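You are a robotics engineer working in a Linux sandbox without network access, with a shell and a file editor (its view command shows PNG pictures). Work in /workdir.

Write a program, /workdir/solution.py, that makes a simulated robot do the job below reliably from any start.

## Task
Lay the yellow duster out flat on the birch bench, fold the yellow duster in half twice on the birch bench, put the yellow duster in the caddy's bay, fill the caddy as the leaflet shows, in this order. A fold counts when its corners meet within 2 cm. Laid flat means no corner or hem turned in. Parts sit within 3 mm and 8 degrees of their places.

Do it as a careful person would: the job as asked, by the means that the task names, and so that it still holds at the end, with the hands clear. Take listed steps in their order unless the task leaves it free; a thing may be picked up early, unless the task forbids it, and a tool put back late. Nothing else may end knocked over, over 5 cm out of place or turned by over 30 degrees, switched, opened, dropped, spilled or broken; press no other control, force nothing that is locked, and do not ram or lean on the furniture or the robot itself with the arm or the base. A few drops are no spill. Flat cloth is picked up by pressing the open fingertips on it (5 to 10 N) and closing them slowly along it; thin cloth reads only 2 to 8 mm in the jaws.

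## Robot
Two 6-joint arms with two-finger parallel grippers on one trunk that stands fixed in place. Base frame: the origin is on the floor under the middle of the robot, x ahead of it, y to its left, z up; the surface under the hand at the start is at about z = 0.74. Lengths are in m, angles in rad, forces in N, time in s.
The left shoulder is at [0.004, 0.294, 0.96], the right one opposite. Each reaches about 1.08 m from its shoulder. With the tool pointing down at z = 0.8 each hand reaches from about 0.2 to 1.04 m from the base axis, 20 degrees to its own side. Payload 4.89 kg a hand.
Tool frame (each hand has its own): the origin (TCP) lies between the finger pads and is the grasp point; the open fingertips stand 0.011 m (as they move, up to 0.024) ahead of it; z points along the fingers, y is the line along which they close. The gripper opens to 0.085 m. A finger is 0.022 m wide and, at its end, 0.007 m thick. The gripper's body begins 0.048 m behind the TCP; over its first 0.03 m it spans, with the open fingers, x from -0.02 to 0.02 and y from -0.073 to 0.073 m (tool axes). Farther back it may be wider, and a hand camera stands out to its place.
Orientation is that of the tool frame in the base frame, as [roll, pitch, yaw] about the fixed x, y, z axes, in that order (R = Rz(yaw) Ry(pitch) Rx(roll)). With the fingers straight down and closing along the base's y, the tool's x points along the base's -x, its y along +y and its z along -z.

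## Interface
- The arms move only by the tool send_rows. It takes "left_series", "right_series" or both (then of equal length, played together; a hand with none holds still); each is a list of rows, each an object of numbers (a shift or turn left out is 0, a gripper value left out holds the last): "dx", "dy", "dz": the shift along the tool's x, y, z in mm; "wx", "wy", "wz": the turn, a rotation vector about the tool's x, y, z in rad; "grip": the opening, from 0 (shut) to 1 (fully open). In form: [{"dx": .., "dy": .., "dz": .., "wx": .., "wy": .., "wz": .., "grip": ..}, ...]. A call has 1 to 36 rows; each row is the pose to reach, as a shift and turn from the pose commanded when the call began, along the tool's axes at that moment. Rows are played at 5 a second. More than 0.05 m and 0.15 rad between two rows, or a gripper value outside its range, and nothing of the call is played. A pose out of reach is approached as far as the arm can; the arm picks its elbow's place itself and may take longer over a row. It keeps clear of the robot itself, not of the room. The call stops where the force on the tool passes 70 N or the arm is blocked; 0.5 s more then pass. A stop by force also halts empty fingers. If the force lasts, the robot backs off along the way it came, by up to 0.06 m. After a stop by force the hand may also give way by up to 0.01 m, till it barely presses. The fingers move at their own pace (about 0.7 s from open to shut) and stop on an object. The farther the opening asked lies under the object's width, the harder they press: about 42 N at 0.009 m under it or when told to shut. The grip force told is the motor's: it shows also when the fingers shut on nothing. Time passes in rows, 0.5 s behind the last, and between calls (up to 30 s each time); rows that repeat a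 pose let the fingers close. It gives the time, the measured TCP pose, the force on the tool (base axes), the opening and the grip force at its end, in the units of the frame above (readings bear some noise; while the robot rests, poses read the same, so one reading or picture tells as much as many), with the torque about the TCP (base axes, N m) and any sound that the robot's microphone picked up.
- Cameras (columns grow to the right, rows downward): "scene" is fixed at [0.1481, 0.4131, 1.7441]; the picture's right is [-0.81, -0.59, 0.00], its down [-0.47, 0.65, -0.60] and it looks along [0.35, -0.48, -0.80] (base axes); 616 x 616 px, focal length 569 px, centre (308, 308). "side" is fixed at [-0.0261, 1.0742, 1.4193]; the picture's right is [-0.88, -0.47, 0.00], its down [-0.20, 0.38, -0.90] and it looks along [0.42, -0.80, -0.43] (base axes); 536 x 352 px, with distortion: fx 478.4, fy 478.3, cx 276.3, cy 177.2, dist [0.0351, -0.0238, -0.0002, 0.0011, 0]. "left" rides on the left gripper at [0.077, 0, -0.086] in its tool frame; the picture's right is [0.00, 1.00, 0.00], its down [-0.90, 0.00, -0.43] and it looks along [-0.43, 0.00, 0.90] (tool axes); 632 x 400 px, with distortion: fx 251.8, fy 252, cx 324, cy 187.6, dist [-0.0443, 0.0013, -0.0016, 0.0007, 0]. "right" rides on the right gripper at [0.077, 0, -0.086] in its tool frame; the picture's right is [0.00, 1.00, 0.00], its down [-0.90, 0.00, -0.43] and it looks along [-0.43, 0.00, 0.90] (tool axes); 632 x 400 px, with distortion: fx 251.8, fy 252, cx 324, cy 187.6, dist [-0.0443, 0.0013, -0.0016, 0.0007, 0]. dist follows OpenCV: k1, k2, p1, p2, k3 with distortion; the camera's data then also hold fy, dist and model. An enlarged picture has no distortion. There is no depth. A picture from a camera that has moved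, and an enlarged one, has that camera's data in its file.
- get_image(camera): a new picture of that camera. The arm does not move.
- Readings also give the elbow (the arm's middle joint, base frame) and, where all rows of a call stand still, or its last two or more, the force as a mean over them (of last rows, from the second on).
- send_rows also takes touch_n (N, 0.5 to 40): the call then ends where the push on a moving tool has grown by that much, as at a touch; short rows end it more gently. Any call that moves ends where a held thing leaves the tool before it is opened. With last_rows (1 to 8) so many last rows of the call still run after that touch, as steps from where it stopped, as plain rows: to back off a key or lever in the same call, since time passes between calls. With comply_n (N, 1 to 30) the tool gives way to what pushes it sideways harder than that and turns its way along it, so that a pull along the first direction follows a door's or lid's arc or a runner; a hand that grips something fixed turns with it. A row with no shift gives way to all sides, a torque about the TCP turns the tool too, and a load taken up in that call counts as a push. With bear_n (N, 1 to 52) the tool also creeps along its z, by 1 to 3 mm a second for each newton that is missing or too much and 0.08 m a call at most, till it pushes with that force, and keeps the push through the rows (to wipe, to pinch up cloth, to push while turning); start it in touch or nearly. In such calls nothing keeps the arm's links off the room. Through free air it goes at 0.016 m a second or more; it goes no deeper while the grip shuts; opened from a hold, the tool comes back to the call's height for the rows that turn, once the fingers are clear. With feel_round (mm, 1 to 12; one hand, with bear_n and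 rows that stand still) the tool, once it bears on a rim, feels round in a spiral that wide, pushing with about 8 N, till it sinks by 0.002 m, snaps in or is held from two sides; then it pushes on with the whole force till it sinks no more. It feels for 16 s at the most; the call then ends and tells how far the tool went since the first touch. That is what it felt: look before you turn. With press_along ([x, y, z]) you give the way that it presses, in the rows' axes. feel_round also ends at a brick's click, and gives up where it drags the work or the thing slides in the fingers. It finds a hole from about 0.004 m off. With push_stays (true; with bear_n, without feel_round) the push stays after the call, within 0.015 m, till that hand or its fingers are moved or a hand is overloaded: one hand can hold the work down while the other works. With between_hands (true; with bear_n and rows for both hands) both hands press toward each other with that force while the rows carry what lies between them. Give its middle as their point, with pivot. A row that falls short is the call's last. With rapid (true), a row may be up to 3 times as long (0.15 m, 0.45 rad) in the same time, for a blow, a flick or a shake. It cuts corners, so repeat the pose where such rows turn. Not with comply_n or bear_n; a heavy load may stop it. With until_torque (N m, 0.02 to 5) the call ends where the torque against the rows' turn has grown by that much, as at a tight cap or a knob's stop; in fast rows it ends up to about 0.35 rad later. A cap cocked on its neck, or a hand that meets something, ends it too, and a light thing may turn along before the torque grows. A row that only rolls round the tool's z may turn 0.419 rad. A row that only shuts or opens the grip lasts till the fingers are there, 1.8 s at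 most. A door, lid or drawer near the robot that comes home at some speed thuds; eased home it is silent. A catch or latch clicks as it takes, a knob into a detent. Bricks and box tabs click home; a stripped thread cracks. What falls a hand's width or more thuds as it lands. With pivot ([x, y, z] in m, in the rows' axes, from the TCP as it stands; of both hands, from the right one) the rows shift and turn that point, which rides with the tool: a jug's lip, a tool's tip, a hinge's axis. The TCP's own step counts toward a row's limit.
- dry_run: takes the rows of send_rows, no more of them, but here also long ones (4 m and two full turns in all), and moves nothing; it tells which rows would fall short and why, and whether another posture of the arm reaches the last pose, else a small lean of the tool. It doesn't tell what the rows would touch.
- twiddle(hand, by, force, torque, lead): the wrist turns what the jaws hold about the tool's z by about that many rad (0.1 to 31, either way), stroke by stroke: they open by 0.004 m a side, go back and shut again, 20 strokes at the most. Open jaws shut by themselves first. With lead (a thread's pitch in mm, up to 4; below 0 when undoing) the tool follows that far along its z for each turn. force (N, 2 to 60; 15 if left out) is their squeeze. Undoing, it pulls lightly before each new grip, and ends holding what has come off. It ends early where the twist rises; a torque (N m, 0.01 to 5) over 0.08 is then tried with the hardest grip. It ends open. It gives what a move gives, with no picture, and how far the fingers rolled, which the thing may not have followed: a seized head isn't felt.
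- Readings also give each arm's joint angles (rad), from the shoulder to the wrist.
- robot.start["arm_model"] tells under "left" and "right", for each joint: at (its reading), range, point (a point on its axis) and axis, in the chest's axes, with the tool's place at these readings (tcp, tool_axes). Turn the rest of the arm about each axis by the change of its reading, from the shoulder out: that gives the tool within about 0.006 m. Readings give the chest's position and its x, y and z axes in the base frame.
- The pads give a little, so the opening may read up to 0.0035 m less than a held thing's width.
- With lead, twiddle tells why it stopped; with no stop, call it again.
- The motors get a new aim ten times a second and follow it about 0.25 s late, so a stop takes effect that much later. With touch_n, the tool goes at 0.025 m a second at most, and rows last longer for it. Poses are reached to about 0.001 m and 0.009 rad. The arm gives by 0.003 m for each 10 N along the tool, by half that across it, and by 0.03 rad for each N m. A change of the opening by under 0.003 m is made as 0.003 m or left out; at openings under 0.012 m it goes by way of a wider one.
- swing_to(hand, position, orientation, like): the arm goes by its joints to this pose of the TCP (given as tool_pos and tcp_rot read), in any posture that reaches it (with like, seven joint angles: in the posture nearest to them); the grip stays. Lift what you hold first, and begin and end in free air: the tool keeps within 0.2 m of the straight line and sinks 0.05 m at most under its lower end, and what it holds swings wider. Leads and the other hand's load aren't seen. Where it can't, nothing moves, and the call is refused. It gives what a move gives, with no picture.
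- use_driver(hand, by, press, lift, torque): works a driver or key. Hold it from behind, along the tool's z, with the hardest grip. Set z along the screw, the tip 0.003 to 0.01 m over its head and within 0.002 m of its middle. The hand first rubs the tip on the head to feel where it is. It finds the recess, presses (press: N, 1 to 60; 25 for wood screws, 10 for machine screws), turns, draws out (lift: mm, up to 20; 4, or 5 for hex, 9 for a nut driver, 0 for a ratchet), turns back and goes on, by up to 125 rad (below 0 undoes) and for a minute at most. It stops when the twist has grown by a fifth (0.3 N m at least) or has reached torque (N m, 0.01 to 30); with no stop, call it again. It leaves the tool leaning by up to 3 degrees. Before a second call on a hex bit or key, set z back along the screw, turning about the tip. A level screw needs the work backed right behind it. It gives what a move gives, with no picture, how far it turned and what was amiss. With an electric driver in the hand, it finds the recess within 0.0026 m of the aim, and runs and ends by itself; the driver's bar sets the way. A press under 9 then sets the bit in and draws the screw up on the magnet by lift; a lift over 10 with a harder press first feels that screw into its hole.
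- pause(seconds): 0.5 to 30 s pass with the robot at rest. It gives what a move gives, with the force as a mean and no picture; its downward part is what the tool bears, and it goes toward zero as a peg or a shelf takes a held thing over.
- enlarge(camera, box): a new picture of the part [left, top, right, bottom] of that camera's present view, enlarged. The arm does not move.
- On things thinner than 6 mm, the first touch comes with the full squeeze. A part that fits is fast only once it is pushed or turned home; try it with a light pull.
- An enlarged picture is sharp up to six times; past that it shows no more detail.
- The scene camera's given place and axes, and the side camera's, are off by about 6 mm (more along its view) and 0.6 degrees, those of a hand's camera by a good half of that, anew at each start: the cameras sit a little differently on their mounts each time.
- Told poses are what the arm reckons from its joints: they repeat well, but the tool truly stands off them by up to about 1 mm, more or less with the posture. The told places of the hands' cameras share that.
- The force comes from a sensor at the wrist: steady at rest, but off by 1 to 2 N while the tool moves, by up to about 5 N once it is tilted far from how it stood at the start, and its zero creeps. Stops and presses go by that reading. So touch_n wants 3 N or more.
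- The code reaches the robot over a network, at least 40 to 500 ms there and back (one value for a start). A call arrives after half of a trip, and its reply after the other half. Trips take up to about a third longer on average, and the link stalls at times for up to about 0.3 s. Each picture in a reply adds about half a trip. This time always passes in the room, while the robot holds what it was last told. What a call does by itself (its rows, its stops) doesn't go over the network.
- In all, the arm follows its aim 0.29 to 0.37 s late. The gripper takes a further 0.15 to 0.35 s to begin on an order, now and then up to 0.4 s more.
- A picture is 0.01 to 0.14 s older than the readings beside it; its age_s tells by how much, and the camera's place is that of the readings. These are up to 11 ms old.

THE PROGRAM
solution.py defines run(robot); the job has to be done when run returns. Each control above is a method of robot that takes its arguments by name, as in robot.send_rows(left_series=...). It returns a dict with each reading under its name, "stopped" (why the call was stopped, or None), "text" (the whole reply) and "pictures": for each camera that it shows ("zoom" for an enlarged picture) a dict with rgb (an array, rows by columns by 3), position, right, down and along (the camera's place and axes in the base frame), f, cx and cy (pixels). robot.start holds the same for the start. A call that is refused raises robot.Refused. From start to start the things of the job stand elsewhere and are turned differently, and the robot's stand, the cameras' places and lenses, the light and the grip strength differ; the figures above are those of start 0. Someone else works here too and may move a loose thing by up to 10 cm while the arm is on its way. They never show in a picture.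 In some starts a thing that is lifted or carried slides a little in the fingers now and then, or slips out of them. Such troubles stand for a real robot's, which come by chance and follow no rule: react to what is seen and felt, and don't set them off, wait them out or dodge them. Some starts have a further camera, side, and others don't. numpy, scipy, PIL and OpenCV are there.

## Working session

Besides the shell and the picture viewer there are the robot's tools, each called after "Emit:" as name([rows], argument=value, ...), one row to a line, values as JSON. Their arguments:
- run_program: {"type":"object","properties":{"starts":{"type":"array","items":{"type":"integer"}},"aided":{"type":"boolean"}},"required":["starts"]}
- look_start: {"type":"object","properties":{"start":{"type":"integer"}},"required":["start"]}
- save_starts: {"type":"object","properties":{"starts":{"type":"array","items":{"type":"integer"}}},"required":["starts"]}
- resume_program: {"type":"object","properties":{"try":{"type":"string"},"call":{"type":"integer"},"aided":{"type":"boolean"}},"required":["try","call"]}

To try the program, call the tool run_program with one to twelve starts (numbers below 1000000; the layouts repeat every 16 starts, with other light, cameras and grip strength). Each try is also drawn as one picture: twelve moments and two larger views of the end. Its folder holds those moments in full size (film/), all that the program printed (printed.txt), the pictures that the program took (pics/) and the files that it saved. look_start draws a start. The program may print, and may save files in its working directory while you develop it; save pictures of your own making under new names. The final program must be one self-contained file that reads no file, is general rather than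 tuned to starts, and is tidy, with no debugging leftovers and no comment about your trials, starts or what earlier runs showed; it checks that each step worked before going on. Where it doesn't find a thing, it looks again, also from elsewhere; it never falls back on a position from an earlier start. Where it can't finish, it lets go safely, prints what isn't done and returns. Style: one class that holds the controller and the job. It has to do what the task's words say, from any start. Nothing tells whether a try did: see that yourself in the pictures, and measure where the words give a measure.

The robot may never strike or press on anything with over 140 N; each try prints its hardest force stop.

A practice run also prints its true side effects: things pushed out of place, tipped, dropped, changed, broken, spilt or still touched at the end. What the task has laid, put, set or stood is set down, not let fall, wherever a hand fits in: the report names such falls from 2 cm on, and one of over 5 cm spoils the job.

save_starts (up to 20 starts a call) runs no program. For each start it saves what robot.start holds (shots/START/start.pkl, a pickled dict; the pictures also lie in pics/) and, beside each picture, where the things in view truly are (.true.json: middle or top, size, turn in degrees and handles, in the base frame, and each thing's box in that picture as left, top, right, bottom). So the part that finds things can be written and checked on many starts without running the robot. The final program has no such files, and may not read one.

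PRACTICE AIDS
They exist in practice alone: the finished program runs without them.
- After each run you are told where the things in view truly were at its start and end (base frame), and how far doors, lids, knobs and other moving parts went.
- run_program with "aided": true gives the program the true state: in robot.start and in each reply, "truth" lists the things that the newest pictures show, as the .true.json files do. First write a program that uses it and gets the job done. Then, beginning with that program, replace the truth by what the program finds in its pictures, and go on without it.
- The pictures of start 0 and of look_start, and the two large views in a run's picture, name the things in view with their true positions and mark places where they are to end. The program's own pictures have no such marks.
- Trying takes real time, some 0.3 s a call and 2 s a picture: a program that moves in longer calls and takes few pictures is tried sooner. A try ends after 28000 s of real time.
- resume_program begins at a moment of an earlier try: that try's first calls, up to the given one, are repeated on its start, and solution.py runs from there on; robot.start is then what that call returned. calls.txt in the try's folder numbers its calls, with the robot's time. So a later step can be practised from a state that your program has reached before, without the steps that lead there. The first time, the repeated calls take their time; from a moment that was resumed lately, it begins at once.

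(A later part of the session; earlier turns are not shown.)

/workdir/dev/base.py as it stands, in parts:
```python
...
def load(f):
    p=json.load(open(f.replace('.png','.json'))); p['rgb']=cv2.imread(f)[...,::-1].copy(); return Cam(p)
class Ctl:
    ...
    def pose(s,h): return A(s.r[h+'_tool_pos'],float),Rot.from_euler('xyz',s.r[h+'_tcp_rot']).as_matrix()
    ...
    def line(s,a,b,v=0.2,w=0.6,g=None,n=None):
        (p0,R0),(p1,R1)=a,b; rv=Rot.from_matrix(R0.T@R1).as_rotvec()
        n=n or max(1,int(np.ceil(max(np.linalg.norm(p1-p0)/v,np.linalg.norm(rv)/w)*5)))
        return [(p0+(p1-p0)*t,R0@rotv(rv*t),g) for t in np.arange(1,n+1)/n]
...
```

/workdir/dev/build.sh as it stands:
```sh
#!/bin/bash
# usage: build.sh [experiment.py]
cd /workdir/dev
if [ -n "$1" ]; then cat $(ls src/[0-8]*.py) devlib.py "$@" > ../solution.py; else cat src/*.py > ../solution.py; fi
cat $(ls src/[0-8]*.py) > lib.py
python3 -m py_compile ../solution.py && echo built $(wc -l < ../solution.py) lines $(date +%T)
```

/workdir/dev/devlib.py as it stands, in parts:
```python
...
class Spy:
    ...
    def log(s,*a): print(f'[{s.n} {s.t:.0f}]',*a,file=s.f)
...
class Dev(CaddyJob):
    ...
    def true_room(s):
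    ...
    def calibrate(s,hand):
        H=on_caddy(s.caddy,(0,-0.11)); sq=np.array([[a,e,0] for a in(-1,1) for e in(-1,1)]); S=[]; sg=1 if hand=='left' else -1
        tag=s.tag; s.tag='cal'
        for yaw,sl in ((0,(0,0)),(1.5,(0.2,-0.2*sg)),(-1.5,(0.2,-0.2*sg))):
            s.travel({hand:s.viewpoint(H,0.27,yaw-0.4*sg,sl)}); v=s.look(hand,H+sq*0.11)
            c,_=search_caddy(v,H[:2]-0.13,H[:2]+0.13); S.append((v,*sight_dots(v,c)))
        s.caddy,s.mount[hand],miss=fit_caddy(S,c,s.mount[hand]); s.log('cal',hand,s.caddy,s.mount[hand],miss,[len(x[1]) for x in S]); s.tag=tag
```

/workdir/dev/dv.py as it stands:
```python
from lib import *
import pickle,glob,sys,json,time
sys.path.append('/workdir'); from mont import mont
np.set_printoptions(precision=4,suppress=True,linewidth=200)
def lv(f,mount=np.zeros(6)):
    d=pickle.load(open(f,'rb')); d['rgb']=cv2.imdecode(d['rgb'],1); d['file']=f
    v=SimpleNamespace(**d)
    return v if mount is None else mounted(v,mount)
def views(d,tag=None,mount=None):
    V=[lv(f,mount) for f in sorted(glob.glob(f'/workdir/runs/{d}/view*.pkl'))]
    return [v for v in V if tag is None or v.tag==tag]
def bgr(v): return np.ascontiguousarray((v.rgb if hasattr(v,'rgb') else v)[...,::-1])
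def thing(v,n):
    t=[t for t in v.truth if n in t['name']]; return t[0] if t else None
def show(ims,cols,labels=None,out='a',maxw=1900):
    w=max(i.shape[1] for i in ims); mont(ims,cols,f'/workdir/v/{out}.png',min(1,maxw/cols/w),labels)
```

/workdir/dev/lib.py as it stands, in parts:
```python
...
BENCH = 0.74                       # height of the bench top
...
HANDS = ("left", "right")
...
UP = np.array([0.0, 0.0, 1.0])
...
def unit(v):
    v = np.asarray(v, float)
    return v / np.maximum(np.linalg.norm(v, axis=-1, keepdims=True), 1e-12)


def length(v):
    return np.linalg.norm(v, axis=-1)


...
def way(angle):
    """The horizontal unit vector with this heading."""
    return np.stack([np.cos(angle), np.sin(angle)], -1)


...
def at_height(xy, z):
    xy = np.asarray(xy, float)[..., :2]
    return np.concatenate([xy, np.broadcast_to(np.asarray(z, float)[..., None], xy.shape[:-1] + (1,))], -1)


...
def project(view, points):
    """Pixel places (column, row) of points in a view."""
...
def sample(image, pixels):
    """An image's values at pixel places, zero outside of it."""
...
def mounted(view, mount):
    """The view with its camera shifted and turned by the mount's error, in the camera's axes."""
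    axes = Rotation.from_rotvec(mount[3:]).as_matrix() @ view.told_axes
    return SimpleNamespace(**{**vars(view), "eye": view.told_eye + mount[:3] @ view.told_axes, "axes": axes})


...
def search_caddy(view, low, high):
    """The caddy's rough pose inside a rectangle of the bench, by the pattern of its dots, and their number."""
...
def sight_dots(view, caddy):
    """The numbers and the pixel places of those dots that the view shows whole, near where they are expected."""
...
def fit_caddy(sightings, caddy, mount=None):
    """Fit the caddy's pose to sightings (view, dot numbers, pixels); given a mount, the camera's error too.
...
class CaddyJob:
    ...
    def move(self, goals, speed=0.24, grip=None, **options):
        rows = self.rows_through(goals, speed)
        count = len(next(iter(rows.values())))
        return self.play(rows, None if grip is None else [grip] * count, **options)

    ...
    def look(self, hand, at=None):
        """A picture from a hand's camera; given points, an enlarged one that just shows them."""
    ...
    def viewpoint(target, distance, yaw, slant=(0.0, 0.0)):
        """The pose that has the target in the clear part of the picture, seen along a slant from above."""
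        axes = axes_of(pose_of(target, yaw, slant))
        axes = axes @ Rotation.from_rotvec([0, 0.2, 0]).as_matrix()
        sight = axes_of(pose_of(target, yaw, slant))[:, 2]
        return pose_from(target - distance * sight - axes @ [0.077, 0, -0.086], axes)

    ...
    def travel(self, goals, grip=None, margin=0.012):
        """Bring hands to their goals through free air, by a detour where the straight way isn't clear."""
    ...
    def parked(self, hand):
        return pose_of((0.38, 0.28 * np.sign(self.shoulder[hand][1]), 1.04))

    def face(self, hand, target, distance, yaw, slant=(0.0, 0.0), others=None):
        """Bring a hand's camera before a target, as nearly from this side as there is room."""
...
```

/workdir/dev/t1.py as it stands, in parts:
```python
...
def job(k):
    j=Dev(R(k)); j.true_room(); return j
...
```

```bash
cd /workdir/dev; cat e4.py; ls ../runs; python3 -c "
from dv import *
for d in sorted(glob.glob('../runs/*')):
    fs=glob.glob(d+'/view*.pkl')
    if fs:
        T=[pickle.load(open(f,'rb'))['tag'] for f in sorted(fs)]
        print(d[8:],{t:T.count(t) for t in dict.fromkeys(T)})
" | cut -c1-150 | head -40
```

```text
def run(robot):
    j=Dev(robot); j.filming=True
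    j.move({'left':j.viewpoint(at_height([0.58,0.15],BENCH),0.5,0)}); j.tag='survey'; j.look('left'); j.true_room()
    j.calibrate('left')
    spot,yaw=j.free_lane(); j.log('spot',spot,yaw,'corner',j.corner)
    near=np.array(j.robot.thing('duster')['centre'][:2]) if j.robot.thing('duster') else spot
    try:
        for it in range(5):
            j.tag='it%d'%it
            d=j.see_duster(near); j.cl(j.tag)
            if it==4 or j.robot.thing('duster')['lies_open']>0.97: break
            j.log('ok',j.spread_once(d)); near=spot
    except RuntimeError as e: j.log('ERR',e)
002_start4
003_start3
004_start3
005_start0
005_start1
005_start10
005_start2
005_start4
005_start7
006_start0
006_start3
006_start7
007_start0
007_start1
007_start10
007_start13
007_start15
007_start2
007_start4
007_start7
008_start0
008_start10
008_start13
008_start3
008_start4
008_start5
009_start10
010_start10
006_start0 {'survey': 3, 'cal': 6, 'parts': 4, 'close': 4}
006_start3 {'survey': 3, 'cal': 6, 'parts': 4, 'close': 4}
006_start7 {'survey': 3, 'cal': 6, 'parts': 4, 'close': 4}
007_start0 {'survey': 1, 'cal': 3, 'it0': 5, 'it1': 5, 'it2': 5, 'it3': 5}
007_start1 {'survey': 1, 'cal': 3, 'it0': 4, 'it1': 4, 'it2': 5, 'it3': 5}
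007_start10 {'survey': 1, 'cal': 3, 'it0': 4, 'it1': 5, 'it2': 5, 'it3': 5}
007_start13 {'survey': 1, 'cal': 3, 'it0': 5, 'it1': 5, 'it2': 5, 'it3': 5}
007_start15 {'survey': 1, 'cal': 3, 'it0': 4, 'it1': 4, 'it2': 4, 'it3': 4}
007_start2 {'survey': 1, 'cal': 3, 'it0': 4, 'it1': 4, 'it2': 5, 'it3': 5}
007_start4 {'survey': 1, 'cal': 3, 'it0': 4, 'it1': 5, 'it2': 5}
007_start7 {'survey': 1, 'cal': 3, 'it0': 5, 'it1': 4, 'it2': 4, 'it3': 5}
008_start0 {'survey': 1, 'cal': 3, 'it0': 5, 'it1': 5, 'it2': 5, 'it3': 5, 'it4': 5}
008_start10 {'survey': 1, 'cal': 3, 'it0': 5, 'it1': 5, 'it2': 5, 'it3': 5, 'it4': 5}
008_start13 {'survey': 1, 'cal': 3, 'it0': 5, 'it1': 5, 'it2': 5, 'it3': 5, 'it4': 5}
008_start3 {'survey': 1, 'cal': 3, 'it0': 3}
008_start4 {'survey': 1, 'cal': 3, 'it0': 3}
008_start5 {'survey': 1, 'cal': 3, 'it0': 5, 'it1': 5, 'it2': 3}
009_start10 {'': 1, 'p': 8, 'r': 8}
010_start10 {'': 1, 'p': 4, 'r': 4, 'fo0': 5, 'fo1': 5, 'fo2': 5}
```

```bash
cd /workdir/dev; python3 -c "
from dv import *
ims=[];lab=[]
for d in ('006_start7',):
    for v in views(d):
        if v.tag in('survey','parts','close'): ims.append(bgr(v)); lab.append(v.tag+' '+str(v.pose.round(2))); print(v.tag,v.hand,v.rgb.shape,v.focal)
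show(ims,3,lab)
"; cat e3.py
```

```text
survey left (400, 632, 3) (251.8, 252.0)
survey right (400, 632, 3) (251.8, 252.0)
survey left (400, 632, 3) (251.8, 252.0)
parts right (396, 632, 3) (321.2, 321.2)
parts right (396, 632, 3) (310.5, 310.5)
parts right (396, 632, 3) (231.7, 231.7)
parts right (396, 632, 3) (289.2, 289.2)
close right (396, 632, 3) (910.7, 910.7)
close right (396, 632, 3) (910.7, 910.7)
close right (396, 632, 3) (910.7, 910.7)
close right (396, 632, 3) (910.7, 910.7)
def run(robot):
    j=Dev(robot); T=j.robot.thing
    b=T('bench')['top']; cd=T('finishing caddy'); c=np.array(cd['centre']); bay=np.array(T('bay')['top'])
    H=at_height(c+(c-bay)*1.3,0.769); sq=np.array([[a,e,0] for a in(-1,1) for e in(-1,1)])
    j.tag='survey'
    j.move({'left':j.viewpoint(at_height([0.55,0.05],BENCH),0.5,0),'right':j.viewpoint(at_height([0.52,-0.33],BENCH),0.45,0)})
    j.look('left'); j.look('right')
    j.tag='cal'
    for yaw,sl in ((0,(0,0)),(1.8,(0.2,-0.2)),(-1.8,(0.2,-0.2))):
        j.move({'left':j.viewpoint(H,0.27,yaw-0.4,sl)}); j.look('left',H+sq*0.11)
    j.tag='survey'
    j.move({'left':j.viewpoint(at_height([0.55,0.4],BENCH),0.5,0)}); j.look('left')
    j.tag='cal'
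    for yaw,sl in ((0,(0,0)),(1.8,(0.2,0.2)),(-1.8,(0.2,0.2))):
        j.move({'right':j.viewpoint(H,0.27,yaw+0.4,sl)}); j.look('right',H+sq*0.11)
    j.tag='parts'
    B=at_height([b[0]-0.2,b[1]-0.36],0.76)
    for yaw,sl in ((0,(0,0)),(0,(0.5,-0.1)),(0,(0,-0.55)),(0,(-0.3,-0.3))):
        j.move({'right':j.viewpoint(B,0.36,yaw,sl)}); j.look('right',B+sq*[0.2,0.17,0])
    j.tag='close'
    for t in [t for t in j.robot.truth if t['name'].split()[-1] in('bottle','jar','brush')][::3]:
        P=np.array(t['centre'])
        j.move({'right':j.viewpoint(P,0.25,0,(0.3,-0.3))}); j.look('right',P+sq*0.05)
```

View /workdir/v/a.png

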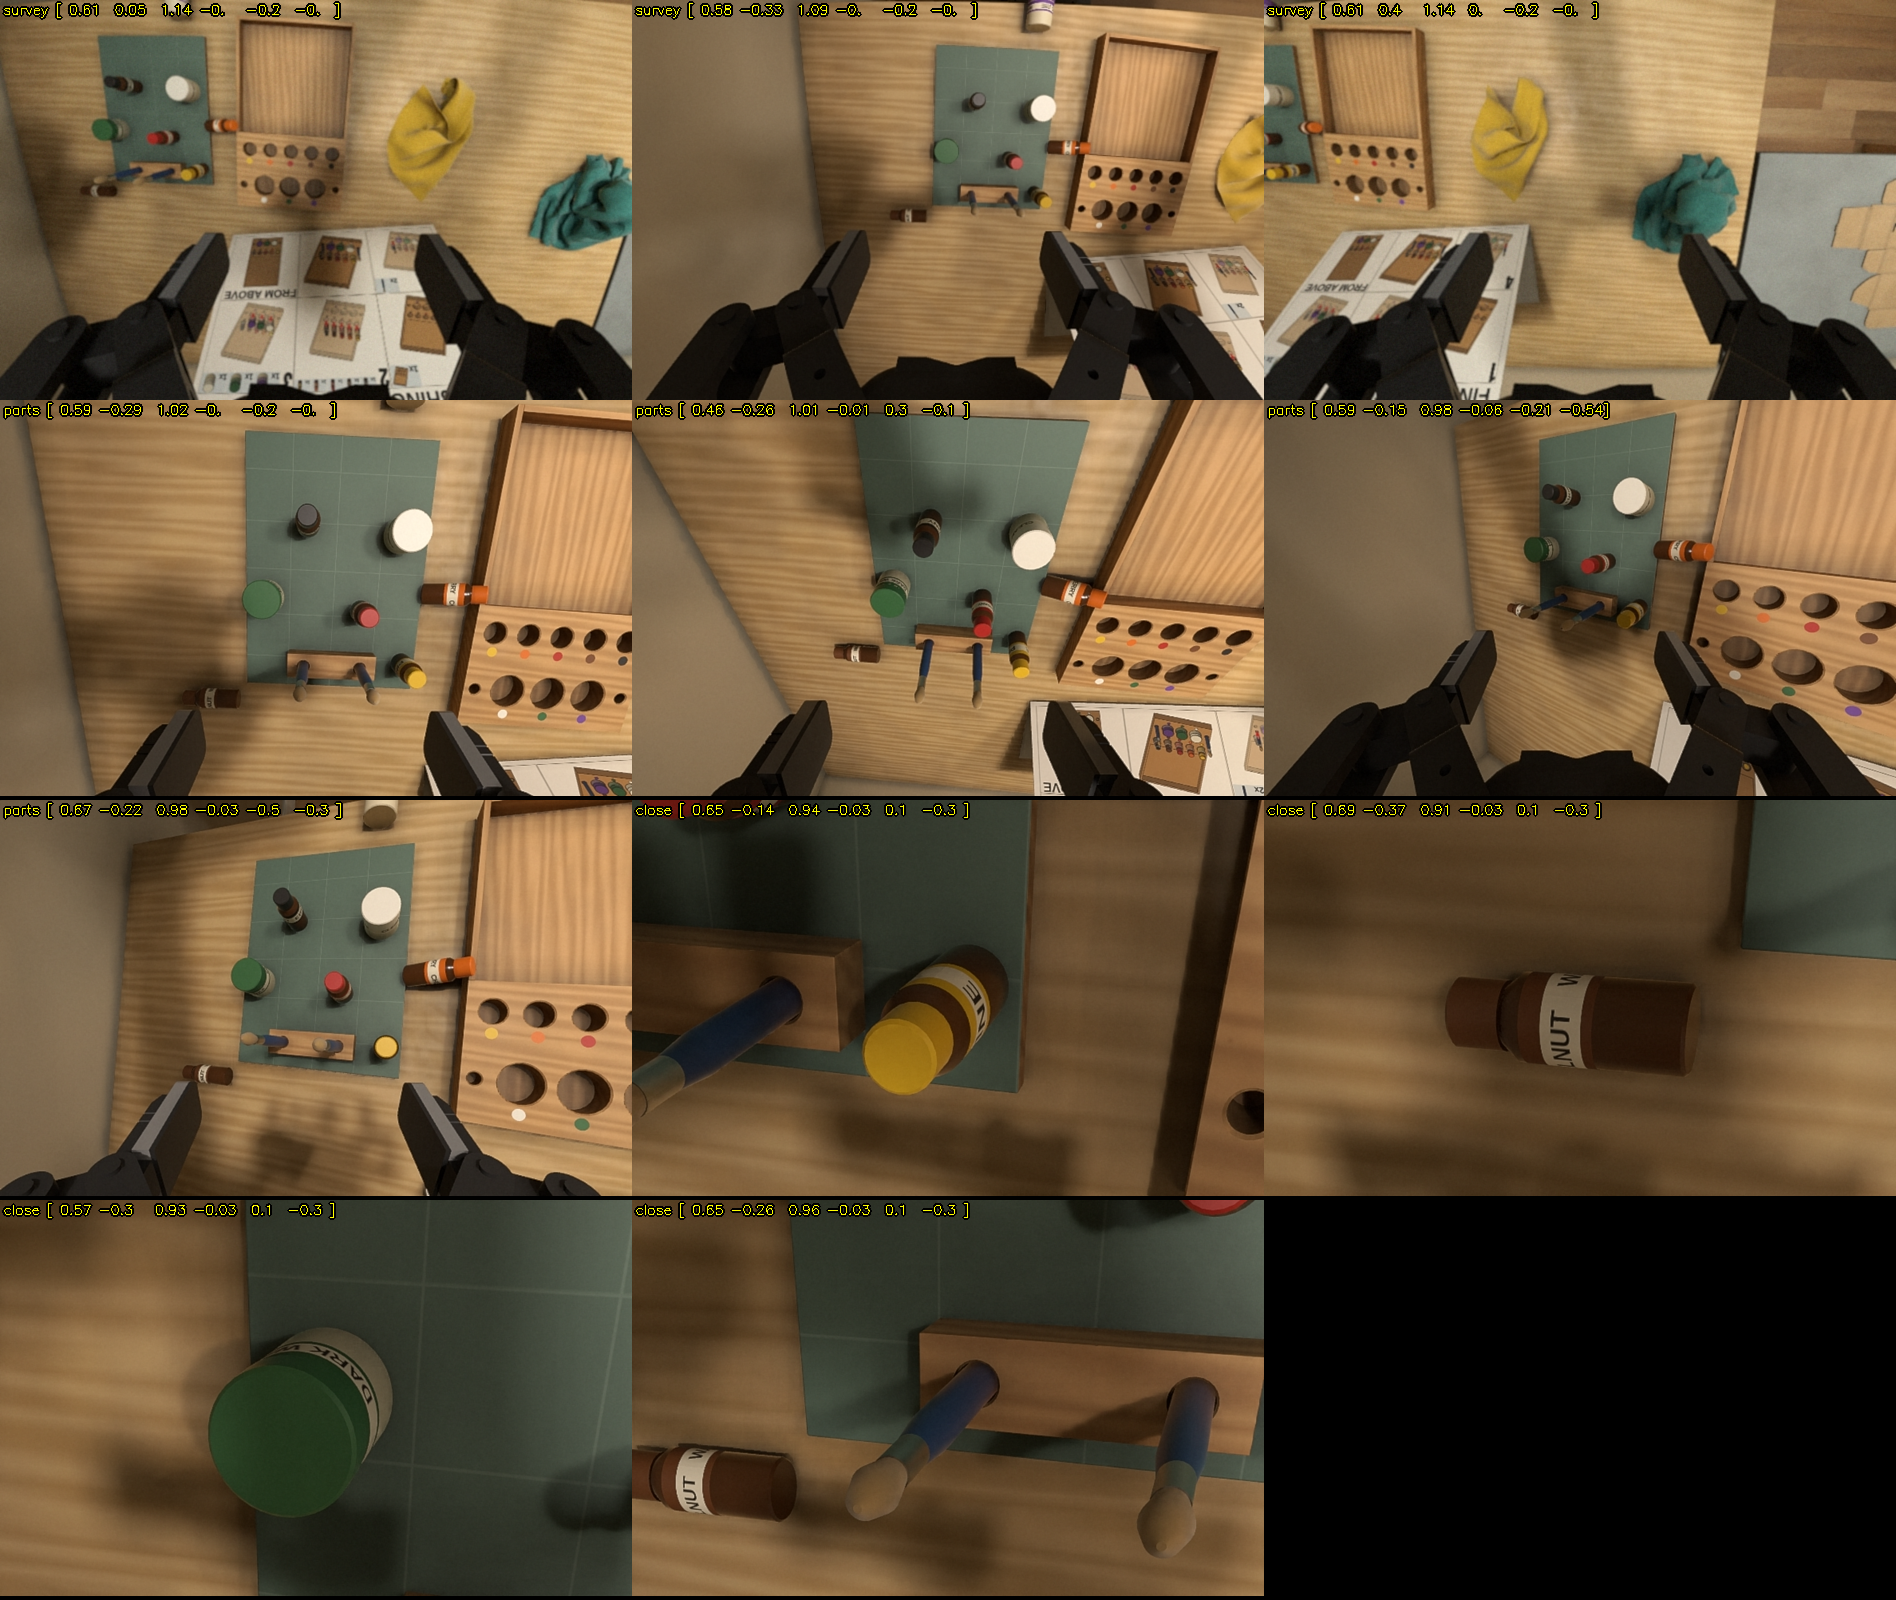

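```bash
cd /workdir/dev; cat t1.py; ls ../shots/7 ../shots/7/pics; python3 -c "
import json
for t in json.load(open('../shots/7/pics/000_scene.true.json')) if 0 else []: print(t)
import glob
f=glob.glob('../shots/7/pics/*scene*true*')[0]
T=json.load(open(f)); T=T if isinstance(T,list) else T['things']
for t in T: print({k:v for k,v in t.items() if k!='box'})
" | cut -c1-330
```

```text
from dv import *
exec(open('devlib.py').read())
class R:
    Refused=Exception
    def __init__(s,k):
        s.start=pickle.load(open(f'/workdir/shots/{k}/start.pkl','rb')); T={}
        for f in glob.glob(f'/workdir/shots/{k}/pics/*.true.json'):
            for t in json.load(open(f))['things']: T[t['name']+str(t.get('centre'))]=t
        s.start['truth']=list(T.values())
def job(k):
    j=Dev(R(k)); j.true_room(); return j
if __name__=='__main__':
  from vc import states
  for d in ('007_start0','007_start1','007_start4','007_start10','007_start13','007_start15'):
    k=int(d.split('start')[1]); j=job(k); tag,W,n=states(d)[0]
    j.robot.truth=views(d,'survey')[0].truth; j.true_room()
    c=np.array(thing(W[0],'duster')['centre'][:2]); t=time.time(); D=trace_duster(W[1:],plan_grid(c-.16,c+.16,.001)); t1=time.time()
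    j.carry=lambda p:print('  plan',list(p.pinches),p.splays,p.drag,p.gap); j.note=lambda **k:0; j.log=lambda *a:print('  ',a[1],a[3] and 'ok',end='')
    j.aim['right']=j.parked('right')
    print(k,j.free_lane(),j.corner); j.spread_once(D); print(t1-t,time.time()-t1)
../shots/7:
pics
start.pkl

../shots/7/pics:
000_left.json
000_left.png
000_left.true.json
000_right.json
000_right.png
000_right.true.json
000_scene.json
000_scene.png
000_scene.true.json
000_side.json
000_side.png
000_side.true.json
{'name': 'yellow duster', 'centre': [0.557, 0.267, 0.754], 'corners': [[0.465, 0.274, 0.741], [0.625, 0.176, 0.747], [0.705, 0.248, 0.741], [0.493, 0.32, 0.752]], 'top_z': 0.782, 'own_corners': [[0.544, 0.231, 0.741], [0.465, 0.274, 0.741], [0.482, 0.222, 0.767], [0.705, 0.248, 0.741]], 'lies_open': 0.32}
{'name': 'birch bench', 'top': [0.735, 0.07, 0.74], 'size': [1.31, 0.81], 'yaw': 90.0}
{'name': "caddy's bay", 'top': [0.479, -0.004, 0.747], 'size': [0.186, 0.182], 'yaw': 86.0}
{'name': 'finishing caddy', 'centre': [0.546, -0.008, 0.754], 'size': [0.2, 0.33, 0.029], 'yaw': 86.0, 'tilt': 0, 'foot_top_z': [0.74, 0.769]}
{'name': 'pine stain bottle', 'centre': [0.636, -0.186, 0.783], 'size': [0.024, 0.024, 0.066], 'yaw': 86.0, 'tilt': 0, 'foot_top_z': [0.75, 0.816]}
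{'name': 'cherry stain bottle', 'centre': [0.554, -0.137, 0.765], 'size': [0.024, 0.024, 0.066], 'yaw': -174.0, 'tilt': 63, 'foot_top_z': [0.737, 0.792]}
{'name': 'mahogany stain bottle', 'centre': [0.574, -0.237, 0.783], 'size': [0.024, 0.024, 0.066], 'yaw': -46.0, 'tilt': 0, 'foot_top_z': [0.75, 0.816]}
{'name': 'walnut stain bottle', 'centre': [0.682, -0.415, 0.752], 'size': [0.024, 0.024, 0.066], 'yaw': -1.0, 'tilt': 90, 'foot_top_z': [0.735, 0.769]}
{'name': 'ebony stain bottle', 'centre': [0.483, -0.297, 0.783], 'size': [0.024, 0.024, 0.066], 'yaw': 103.0, 'tilt': 0, 'foot_top_z': [0.75, 0.816]}
{'name': 'clear wax jar', 'centre': [0.492, -0.196, 0.772], 'size': [0.039, 0.039, 0.045], 'yaw': -109.0, 'tilt': 0, 'foot_top_z': [0.75, 0.795]}
{'name': 'dark wax jar', 'centre': [0.559, -0.344, 0.772], 'size': [0.039, 0.039, 0.045], 'yaw': -10.0, 'tilt': 0, 'foot_top_z': [0.75, 0.795]}
{'name': 'gilt cream jar', 'centre': [0.347, -0.201, 0.759], 'size': [0.039, 0.039, 0.045], 'yaw': 86.0, 'tilt': 89, 'foot_top_z': [0.732, 0.786]}
{'name': 'stubby wax brush', 'centre': [0.637, -0.238, 0.81], 'size': [0.012, 0.012, 0.121], 'yaw': -92.0, 'tilt': 0, 'foot_top_z': [0.75, 0.871]}
{'name': 'stubby wax brush', 'centre': [0.635, -0.302, 0.81], 'size': [0.012, 0.012, 0.121], 'yaw': -92.0, 'tilt': 0, 'foot_top_z': [0.75, 0.871]}
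{'name': 'caddy leaflet', 'centre': [0.861, 0.074, 0.873], 'size': [0.42, 0.193, 0.265], 'yaw': -86.0, 'tilt': 0, 'foot_top_z': [0.74, 1.005]}
{'name': 'stain board', 'centre': [0.531, -0.267, 0.756], 'size': [0.2, 0.27, 0.032], 'yaw': -92.0, 'tilt': 0, 'foot_top_z': [0.74, 0.772]}
```

```bash
cd /workdir/dev; python3 -c "
from t1 import *
for k in range(16):
    j=job(k); T=j.robot.truth; seen=set(); s=''
    b=j.robot.thing('stain board')
    for t in T:
        if t['name'].split()[-1] in('bottle','jar') and t['tilt']>3 and t['name'] not in seen:
            seen.add(t['name']); c=np.array(t['centre']); s+=' %s(%.3f,%.3f,%.3f y%d t%d)'%(t['name'][:4],*(c[:2]-j.corner),c[2],t['yaw'],t['tilt'])
    n=len({t['name'] for t in T if t['name'].split()[-1] in('bottle','jar')})
    print(k,n,j.corner,'board',np.array(b['centre'][:2])-j.corner,b['yaw'],'caddy',(j.caddy[:2]-j.corner).round(2),round(np.degrees(j.caddy[2])),s)
" | sed 's/  */ /g'
python3 -c "
from dv import *
ims=[];lab=[]
for d in ('006_start0','006_start3'):
    for v in views(d,'close'): ims.append(bgr(v)); lab.append(d)
show(ims,4,lab)"
```

```text
0 8 [ 0.28 -0.585] board [0.195 0.315] -90.0 caddy [0.2 0.64] -40 cher(0.152,0.179,0.752 y2 t90) waln(0.022,0.279,0.752 y-90 t90)
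1 8 [ 0.38 -0.585] board [0.195 0.315] -90.0 caddy [0.22 0.55] -93 pine(0.012,0.383,0.752 y-85 t90) waln(0.366,0.407,0.752 y-89 t90) clea(0.096,0.165,0.759 y-3 t89)
2 8 [ 0.28 -0.585] board [0.195 0.315] -90.0 caddy [0.19 0.6 ] -83 pine(0.027,0.302,0.752 y90 t90) cher(0.365,0.398,0.752 y89 t90) waln(0.363,0.241,0.752 y88 t90)
3 8 [ 0.38 -0.585] board [0.195 0.315] -90.0 caddy [0.2 0.55] -92 cher(0.205,0.172,0.752 y0 t90) waln(0.144,0.169,0.752 y-7 t90) ebon(0.027,0.308,0.752 y-90 t90) clea(0.026,0.180,0.759 y-25 t89) dark(0.368,0.184,0.759 y-132 t89)
4 8 [ 0.38 -0.635] board [0.218 0.32 ] -92.0 caddy [0.2 0.65] -85 
5 8 [ 0.38 -0.585] board [0.195 0.315] -90.0 caddy [0.22 0.61] -90 pine(0.257,0.175,0.752 y6 t90) maho(0.015,0.388,0.752 y-89 t90) clea(0.014,0.310,0.759 y-89 t89) dark(0.382,0.398,0.759 y88 t89)
6 8 [ 0.28 -0.585] board [0.195 0.315] -90.0 caddy [0.21 0.61] -99 maho(0.021,0.410,0.752 y-97 t90)
7 8 [ 0.33 -0.585] board [0.201 0.318] -92.0 caddy [0.22 0.58] 87 cher(0.224,0.448,0.765 y-174 t63) waln(0.352,0.170,0.752 y-1 t90) gilt(0.017,0.384,0.759 y86 t89)
8 8 [ 0.33 -0.685] board [0.195 0.315] -90.0 caddy [0.21 0.62] -173 pine(0.317,0.178,0.752 y5 t90) clea(0.061,0.167,0.759 y180 t89)
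9 8 [ 0.38 -0.585] board [0.182 0.313] -86.0 caddy [0.18 0.57] -87 maho(0.344,0.414,0.752 y-93 t90) waln(0.239,0.181,0.752 y4 t90) clea(0.312,0.181,0.759 y7 t89)
10 8 [ 0.28 -0.635] board [0.197 0.304] -93.0 caddy [0.14 0.62] -183 
11 8 [ 0.28 -0.585] board [0.184 0.319] -89.0 caddy [0.2 0.59] -94 maho(0.149,0.452,0.752 y-179 t90) dark(0.006,0.321,0.759 y-88 t90)
12 8 [ 0.38 -0.635] board [0.196 0.313] -87.0 caddy [0.18 0.64] -86 maho(0.024,0.389,0.752 y-87 t90)
13 8 [ 0.33 -0.635] board [0.195 0.315] -90.0 caddy [0.2 0.67] -36 pine(0.019,0.399,0.752 y-91 t90)
14 8 [ 0.38 -0.635] board [0.195 0.315] -90.0 caddy [0.22 0.57] -90 clea(0.174,0.168,0.759 y-180 t89) gilt(0.382,0.275,0.759 y141 t89)
15 8 [ 0.33 -0.585] board [0.186 0.313] -93.0 caddy [0.21 0.64] -99 
```

View /workdir/v/a.png

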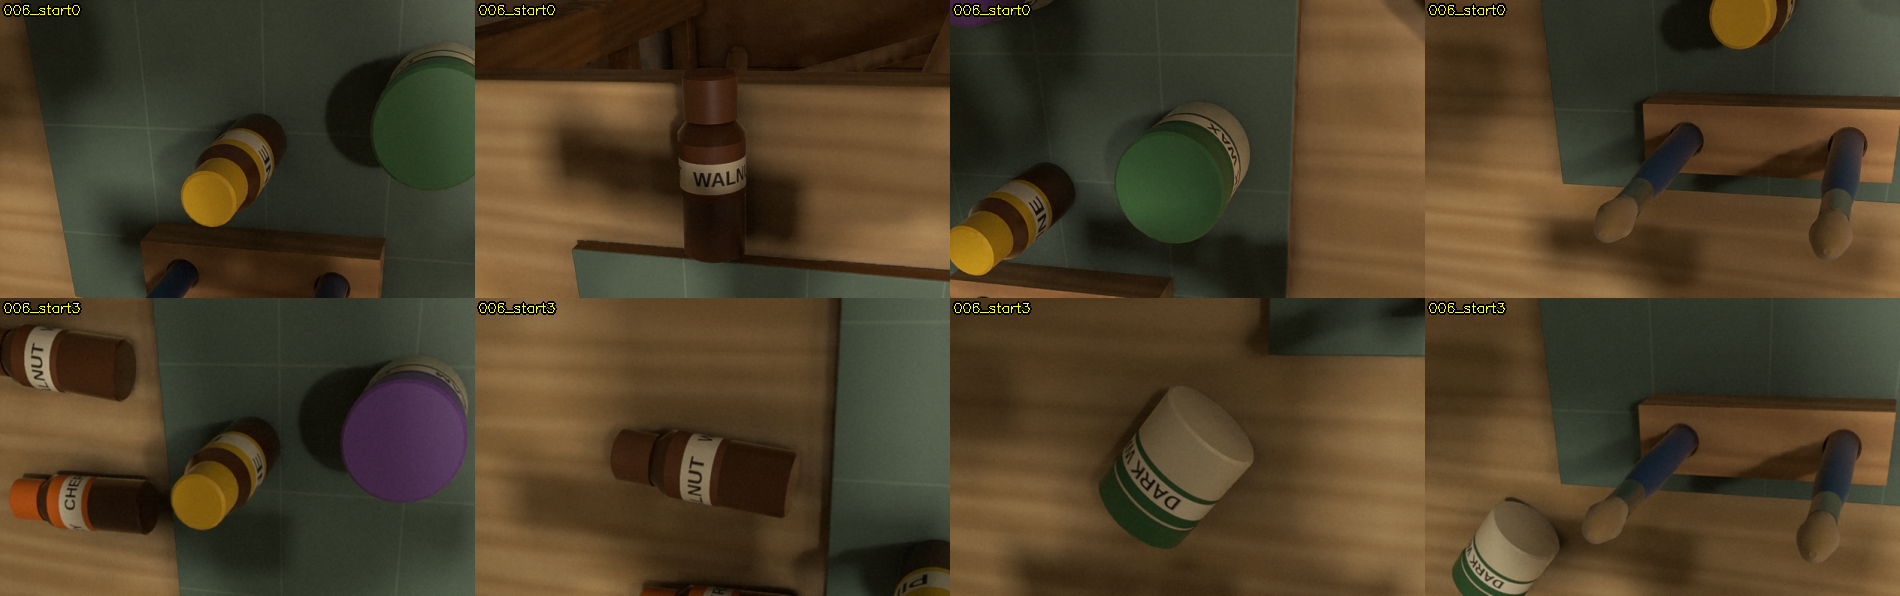

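```bash
cd /workdir/dev; cat > cal6.py <<'E'
from dv import *
def load6(d):
    V=views(d); M={}
    for v in V: v.__dict__.update(vars(mounted(v,np.zeros(6))))
    for h in HANDS:
        S=[]
        for v in [v for v in V if v.tag=='cal' and v.hand==h]:
            t=thing(v,'finishing caddy'); c0=np.array(t['centre'][:2])
            c,_=search_caddy(v,c0-0.22,c0+0.22); S.append((v,*sight_dots(v,c)))
        c,M[h],miss=fit_caddy(S,c,np.zeros(6))
    out=[mounted(v,M[v.hand]) for v in V]
    return out,c
if __name__=='__main__':
    D={d:load6(d) for d in ('006_start0','006_start3','006_start7')}
    pickle.dump(D,open('d6.pkl','wb'))
E
python3 cal6.py; cat > p1.py <<'E'
from dv import *
D=pickle.load(open('d6.pkl','rb'))
def rect(v,c,ax,L,W,s=0.0001):
    side=unit(np.cross(ax,v.eye-c)); a=np.arange(-L,L,s); b=np.arange(-W,W,s)
    P=c+a[None,:,None]*ax+b[:,None,None]*side
    im=np.clip(bgr(sample(v.rgb,project(v,P)))*1.7,0,255).astype(np.uint8)
    for k in range(-int(L*200),int(L*200)+1):
        x=int((k*0.005+L)/s); cv2.line(im,(x,0),(x,25 if k%2==0 else 12),(255,255,255),1)
        if k%2==0: cv2.putText(im,str(k*5),(x-8,40),0,0.4,(255,255,255),1)
    for k in range(-int(W*200),int(W*200)+1):
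        y=int((k*0.005+W)/s); cv2.line(im,(0,y),(25 if k%2==0 else 12,y),(255,255,255),1)
    return im
ims=[]
for d,i,n,hd in (('006_start0',1,'walnut',180),('006_start3',2,'dark',-42),('006_start7',1,'walnut',-91)):
    v=[v for v in D[d][0] if v.tag=='close'][i]; t=thing(v,n); c=np.array(t['centre']); ax=at_height(way(np.radians(hd)),0)
    print(d,n,(v.eye-c)@ax,length(v.eye-c)); ims.append(rect(v,c,ax,0.04,0.024))
v=[v for v in D['006_start7'][0] if v.tag=='close'][3]
t=[t for t in v.truth if 'brush' in t['name']][1]; print(t,v.eye); ims.append(rect(v,np.array(t['centre']),UP,0.066,0.024*0.066/0.04,0.000165))
show(ims,2)
E
python3 p1.py
```

```text
006_start0 walnut 0.07628079115905255 0.2532128242714025
006_start3 dark -0.10825115321219701 0.2536944593021486
006_start7 walnut -0.06983874978885272 0.2496606220615775
{'name': 'stubby wax brush', 'centre': [0.635, -0.302, 0.81], 'size': [0.012, 0.012, 0.121], 'yaw': -92.0, 'tilt': 0, 'foot_top_z': [0.75, 0.871]} [ 0.56   -0.2312  1.0375]
```

View /workdir/v/a.png

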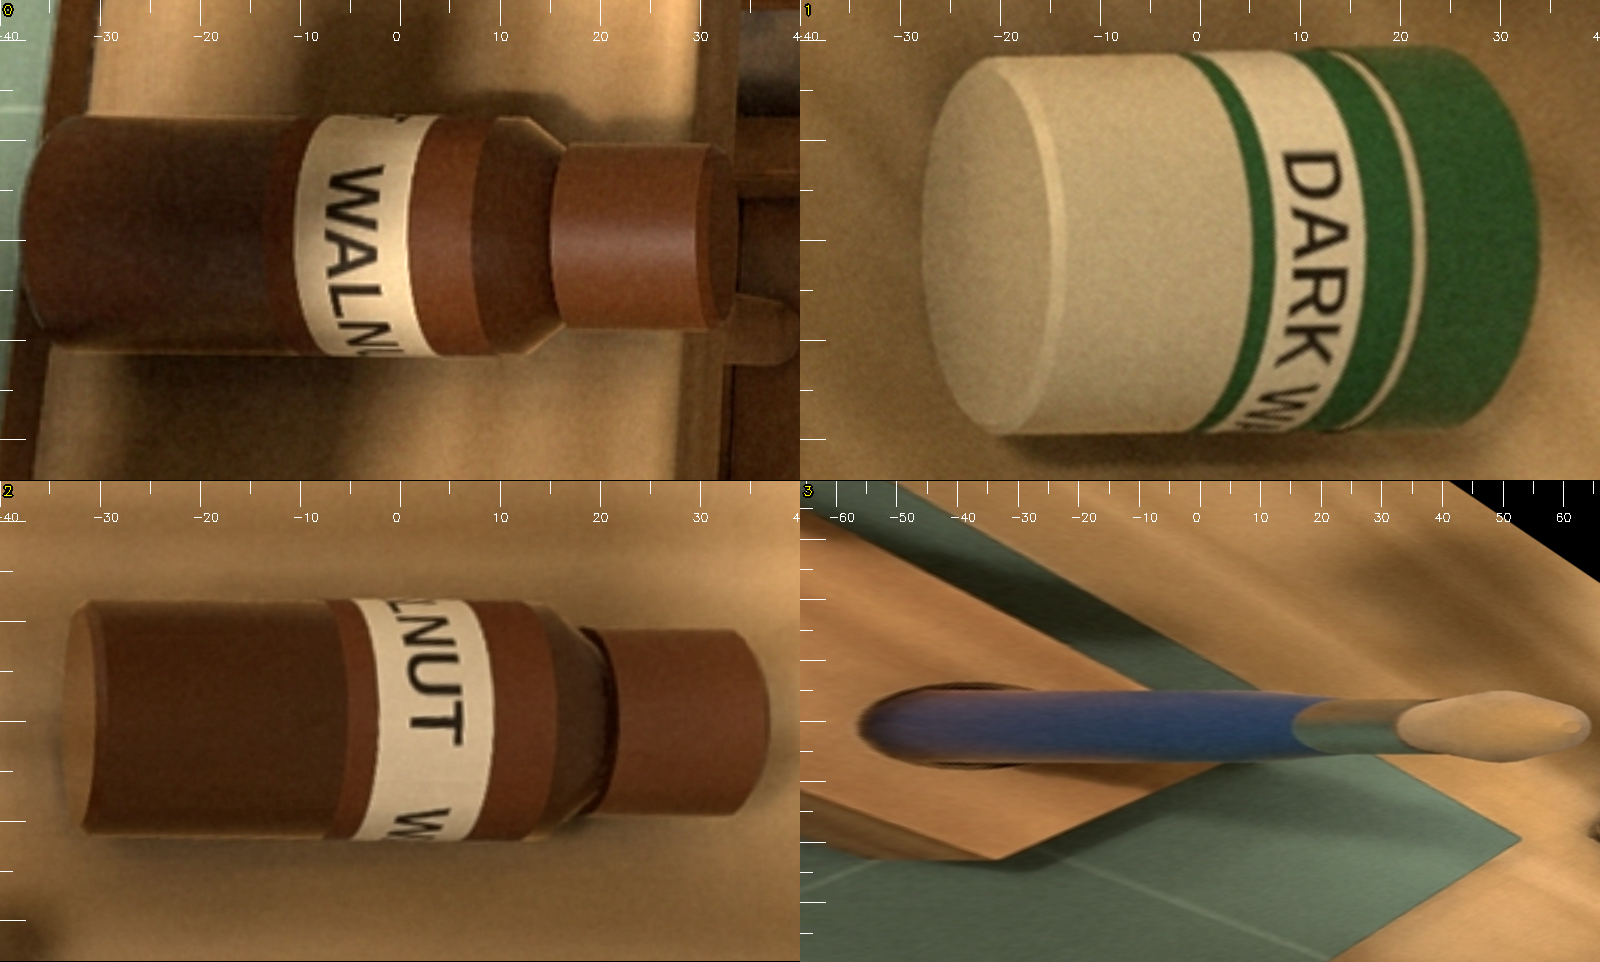

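```bash
cd /workdir/dev; cat > e7.py <<'E'
def run(robot):
    j=Dev(robot); T=j.robot.thing; sq=np.array([[a,e,0] for a in(-1,1) for e in(-1,1)])
    j.tag='survey'
    j.move({'left':j.viewpoint(at_height([0.46,0.5],BENCH),0.55,0),'right':j.viewpoint(at_height([0.46,-0.36],BENCH),0.55,0)})
    j.look('left'); j.look('right')
    j.move({'left':j.viewpoint(at_height([0.76,0.42],BENCH),0.55,0,(0.4,0)),'right':j.viewpoint(at_height([0.76,-0.2],BENCH),0.55,0,(0.4,0))})
    j.look('left'); j.look('right')
    j.move({'left':j.viewpoint(at_height([0.5,0.06],BENCH),0.52,0),'right':j.parked('right')})
    j.look('left'); j.true_room()
    try:
        j.travel({'left':j.parked('left')})
        j.calibrate('right')
        j.tag='parts'; B=at_height(j.corner+(0.2,0.3),0.76)
        for sl in ((0.25,-0.3),(-0.2,-0.3),(0.05,0.15)):
            j.face('right',B,0.52,0,np.array(sl)); j.look('right',B+sq*[0.23,0.27,0])
        for k,t in enumerate([t for t in j.robot.truth if t['name'].split()[-1] in('bottle','jar','brush')]):
            P=np.array(t['centre']); j.tag='close%d '%k+t['name']
            if t['tilt']>10 or k%3==0:
                j.face('right',P,0.26,0,np.array((0.25,-0.3))); j.look('right',P+sq*0.06)
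            j.face('right',P+UP*t['size'][2]/2*(t['tilt']<10),0.19,0); j.look('right',P+sq*0.06)
    except RuntimeError as e: j.log('ERR',e)
E
./build.sh e7.py
```

```text
built 915 lines 14:59:06
```

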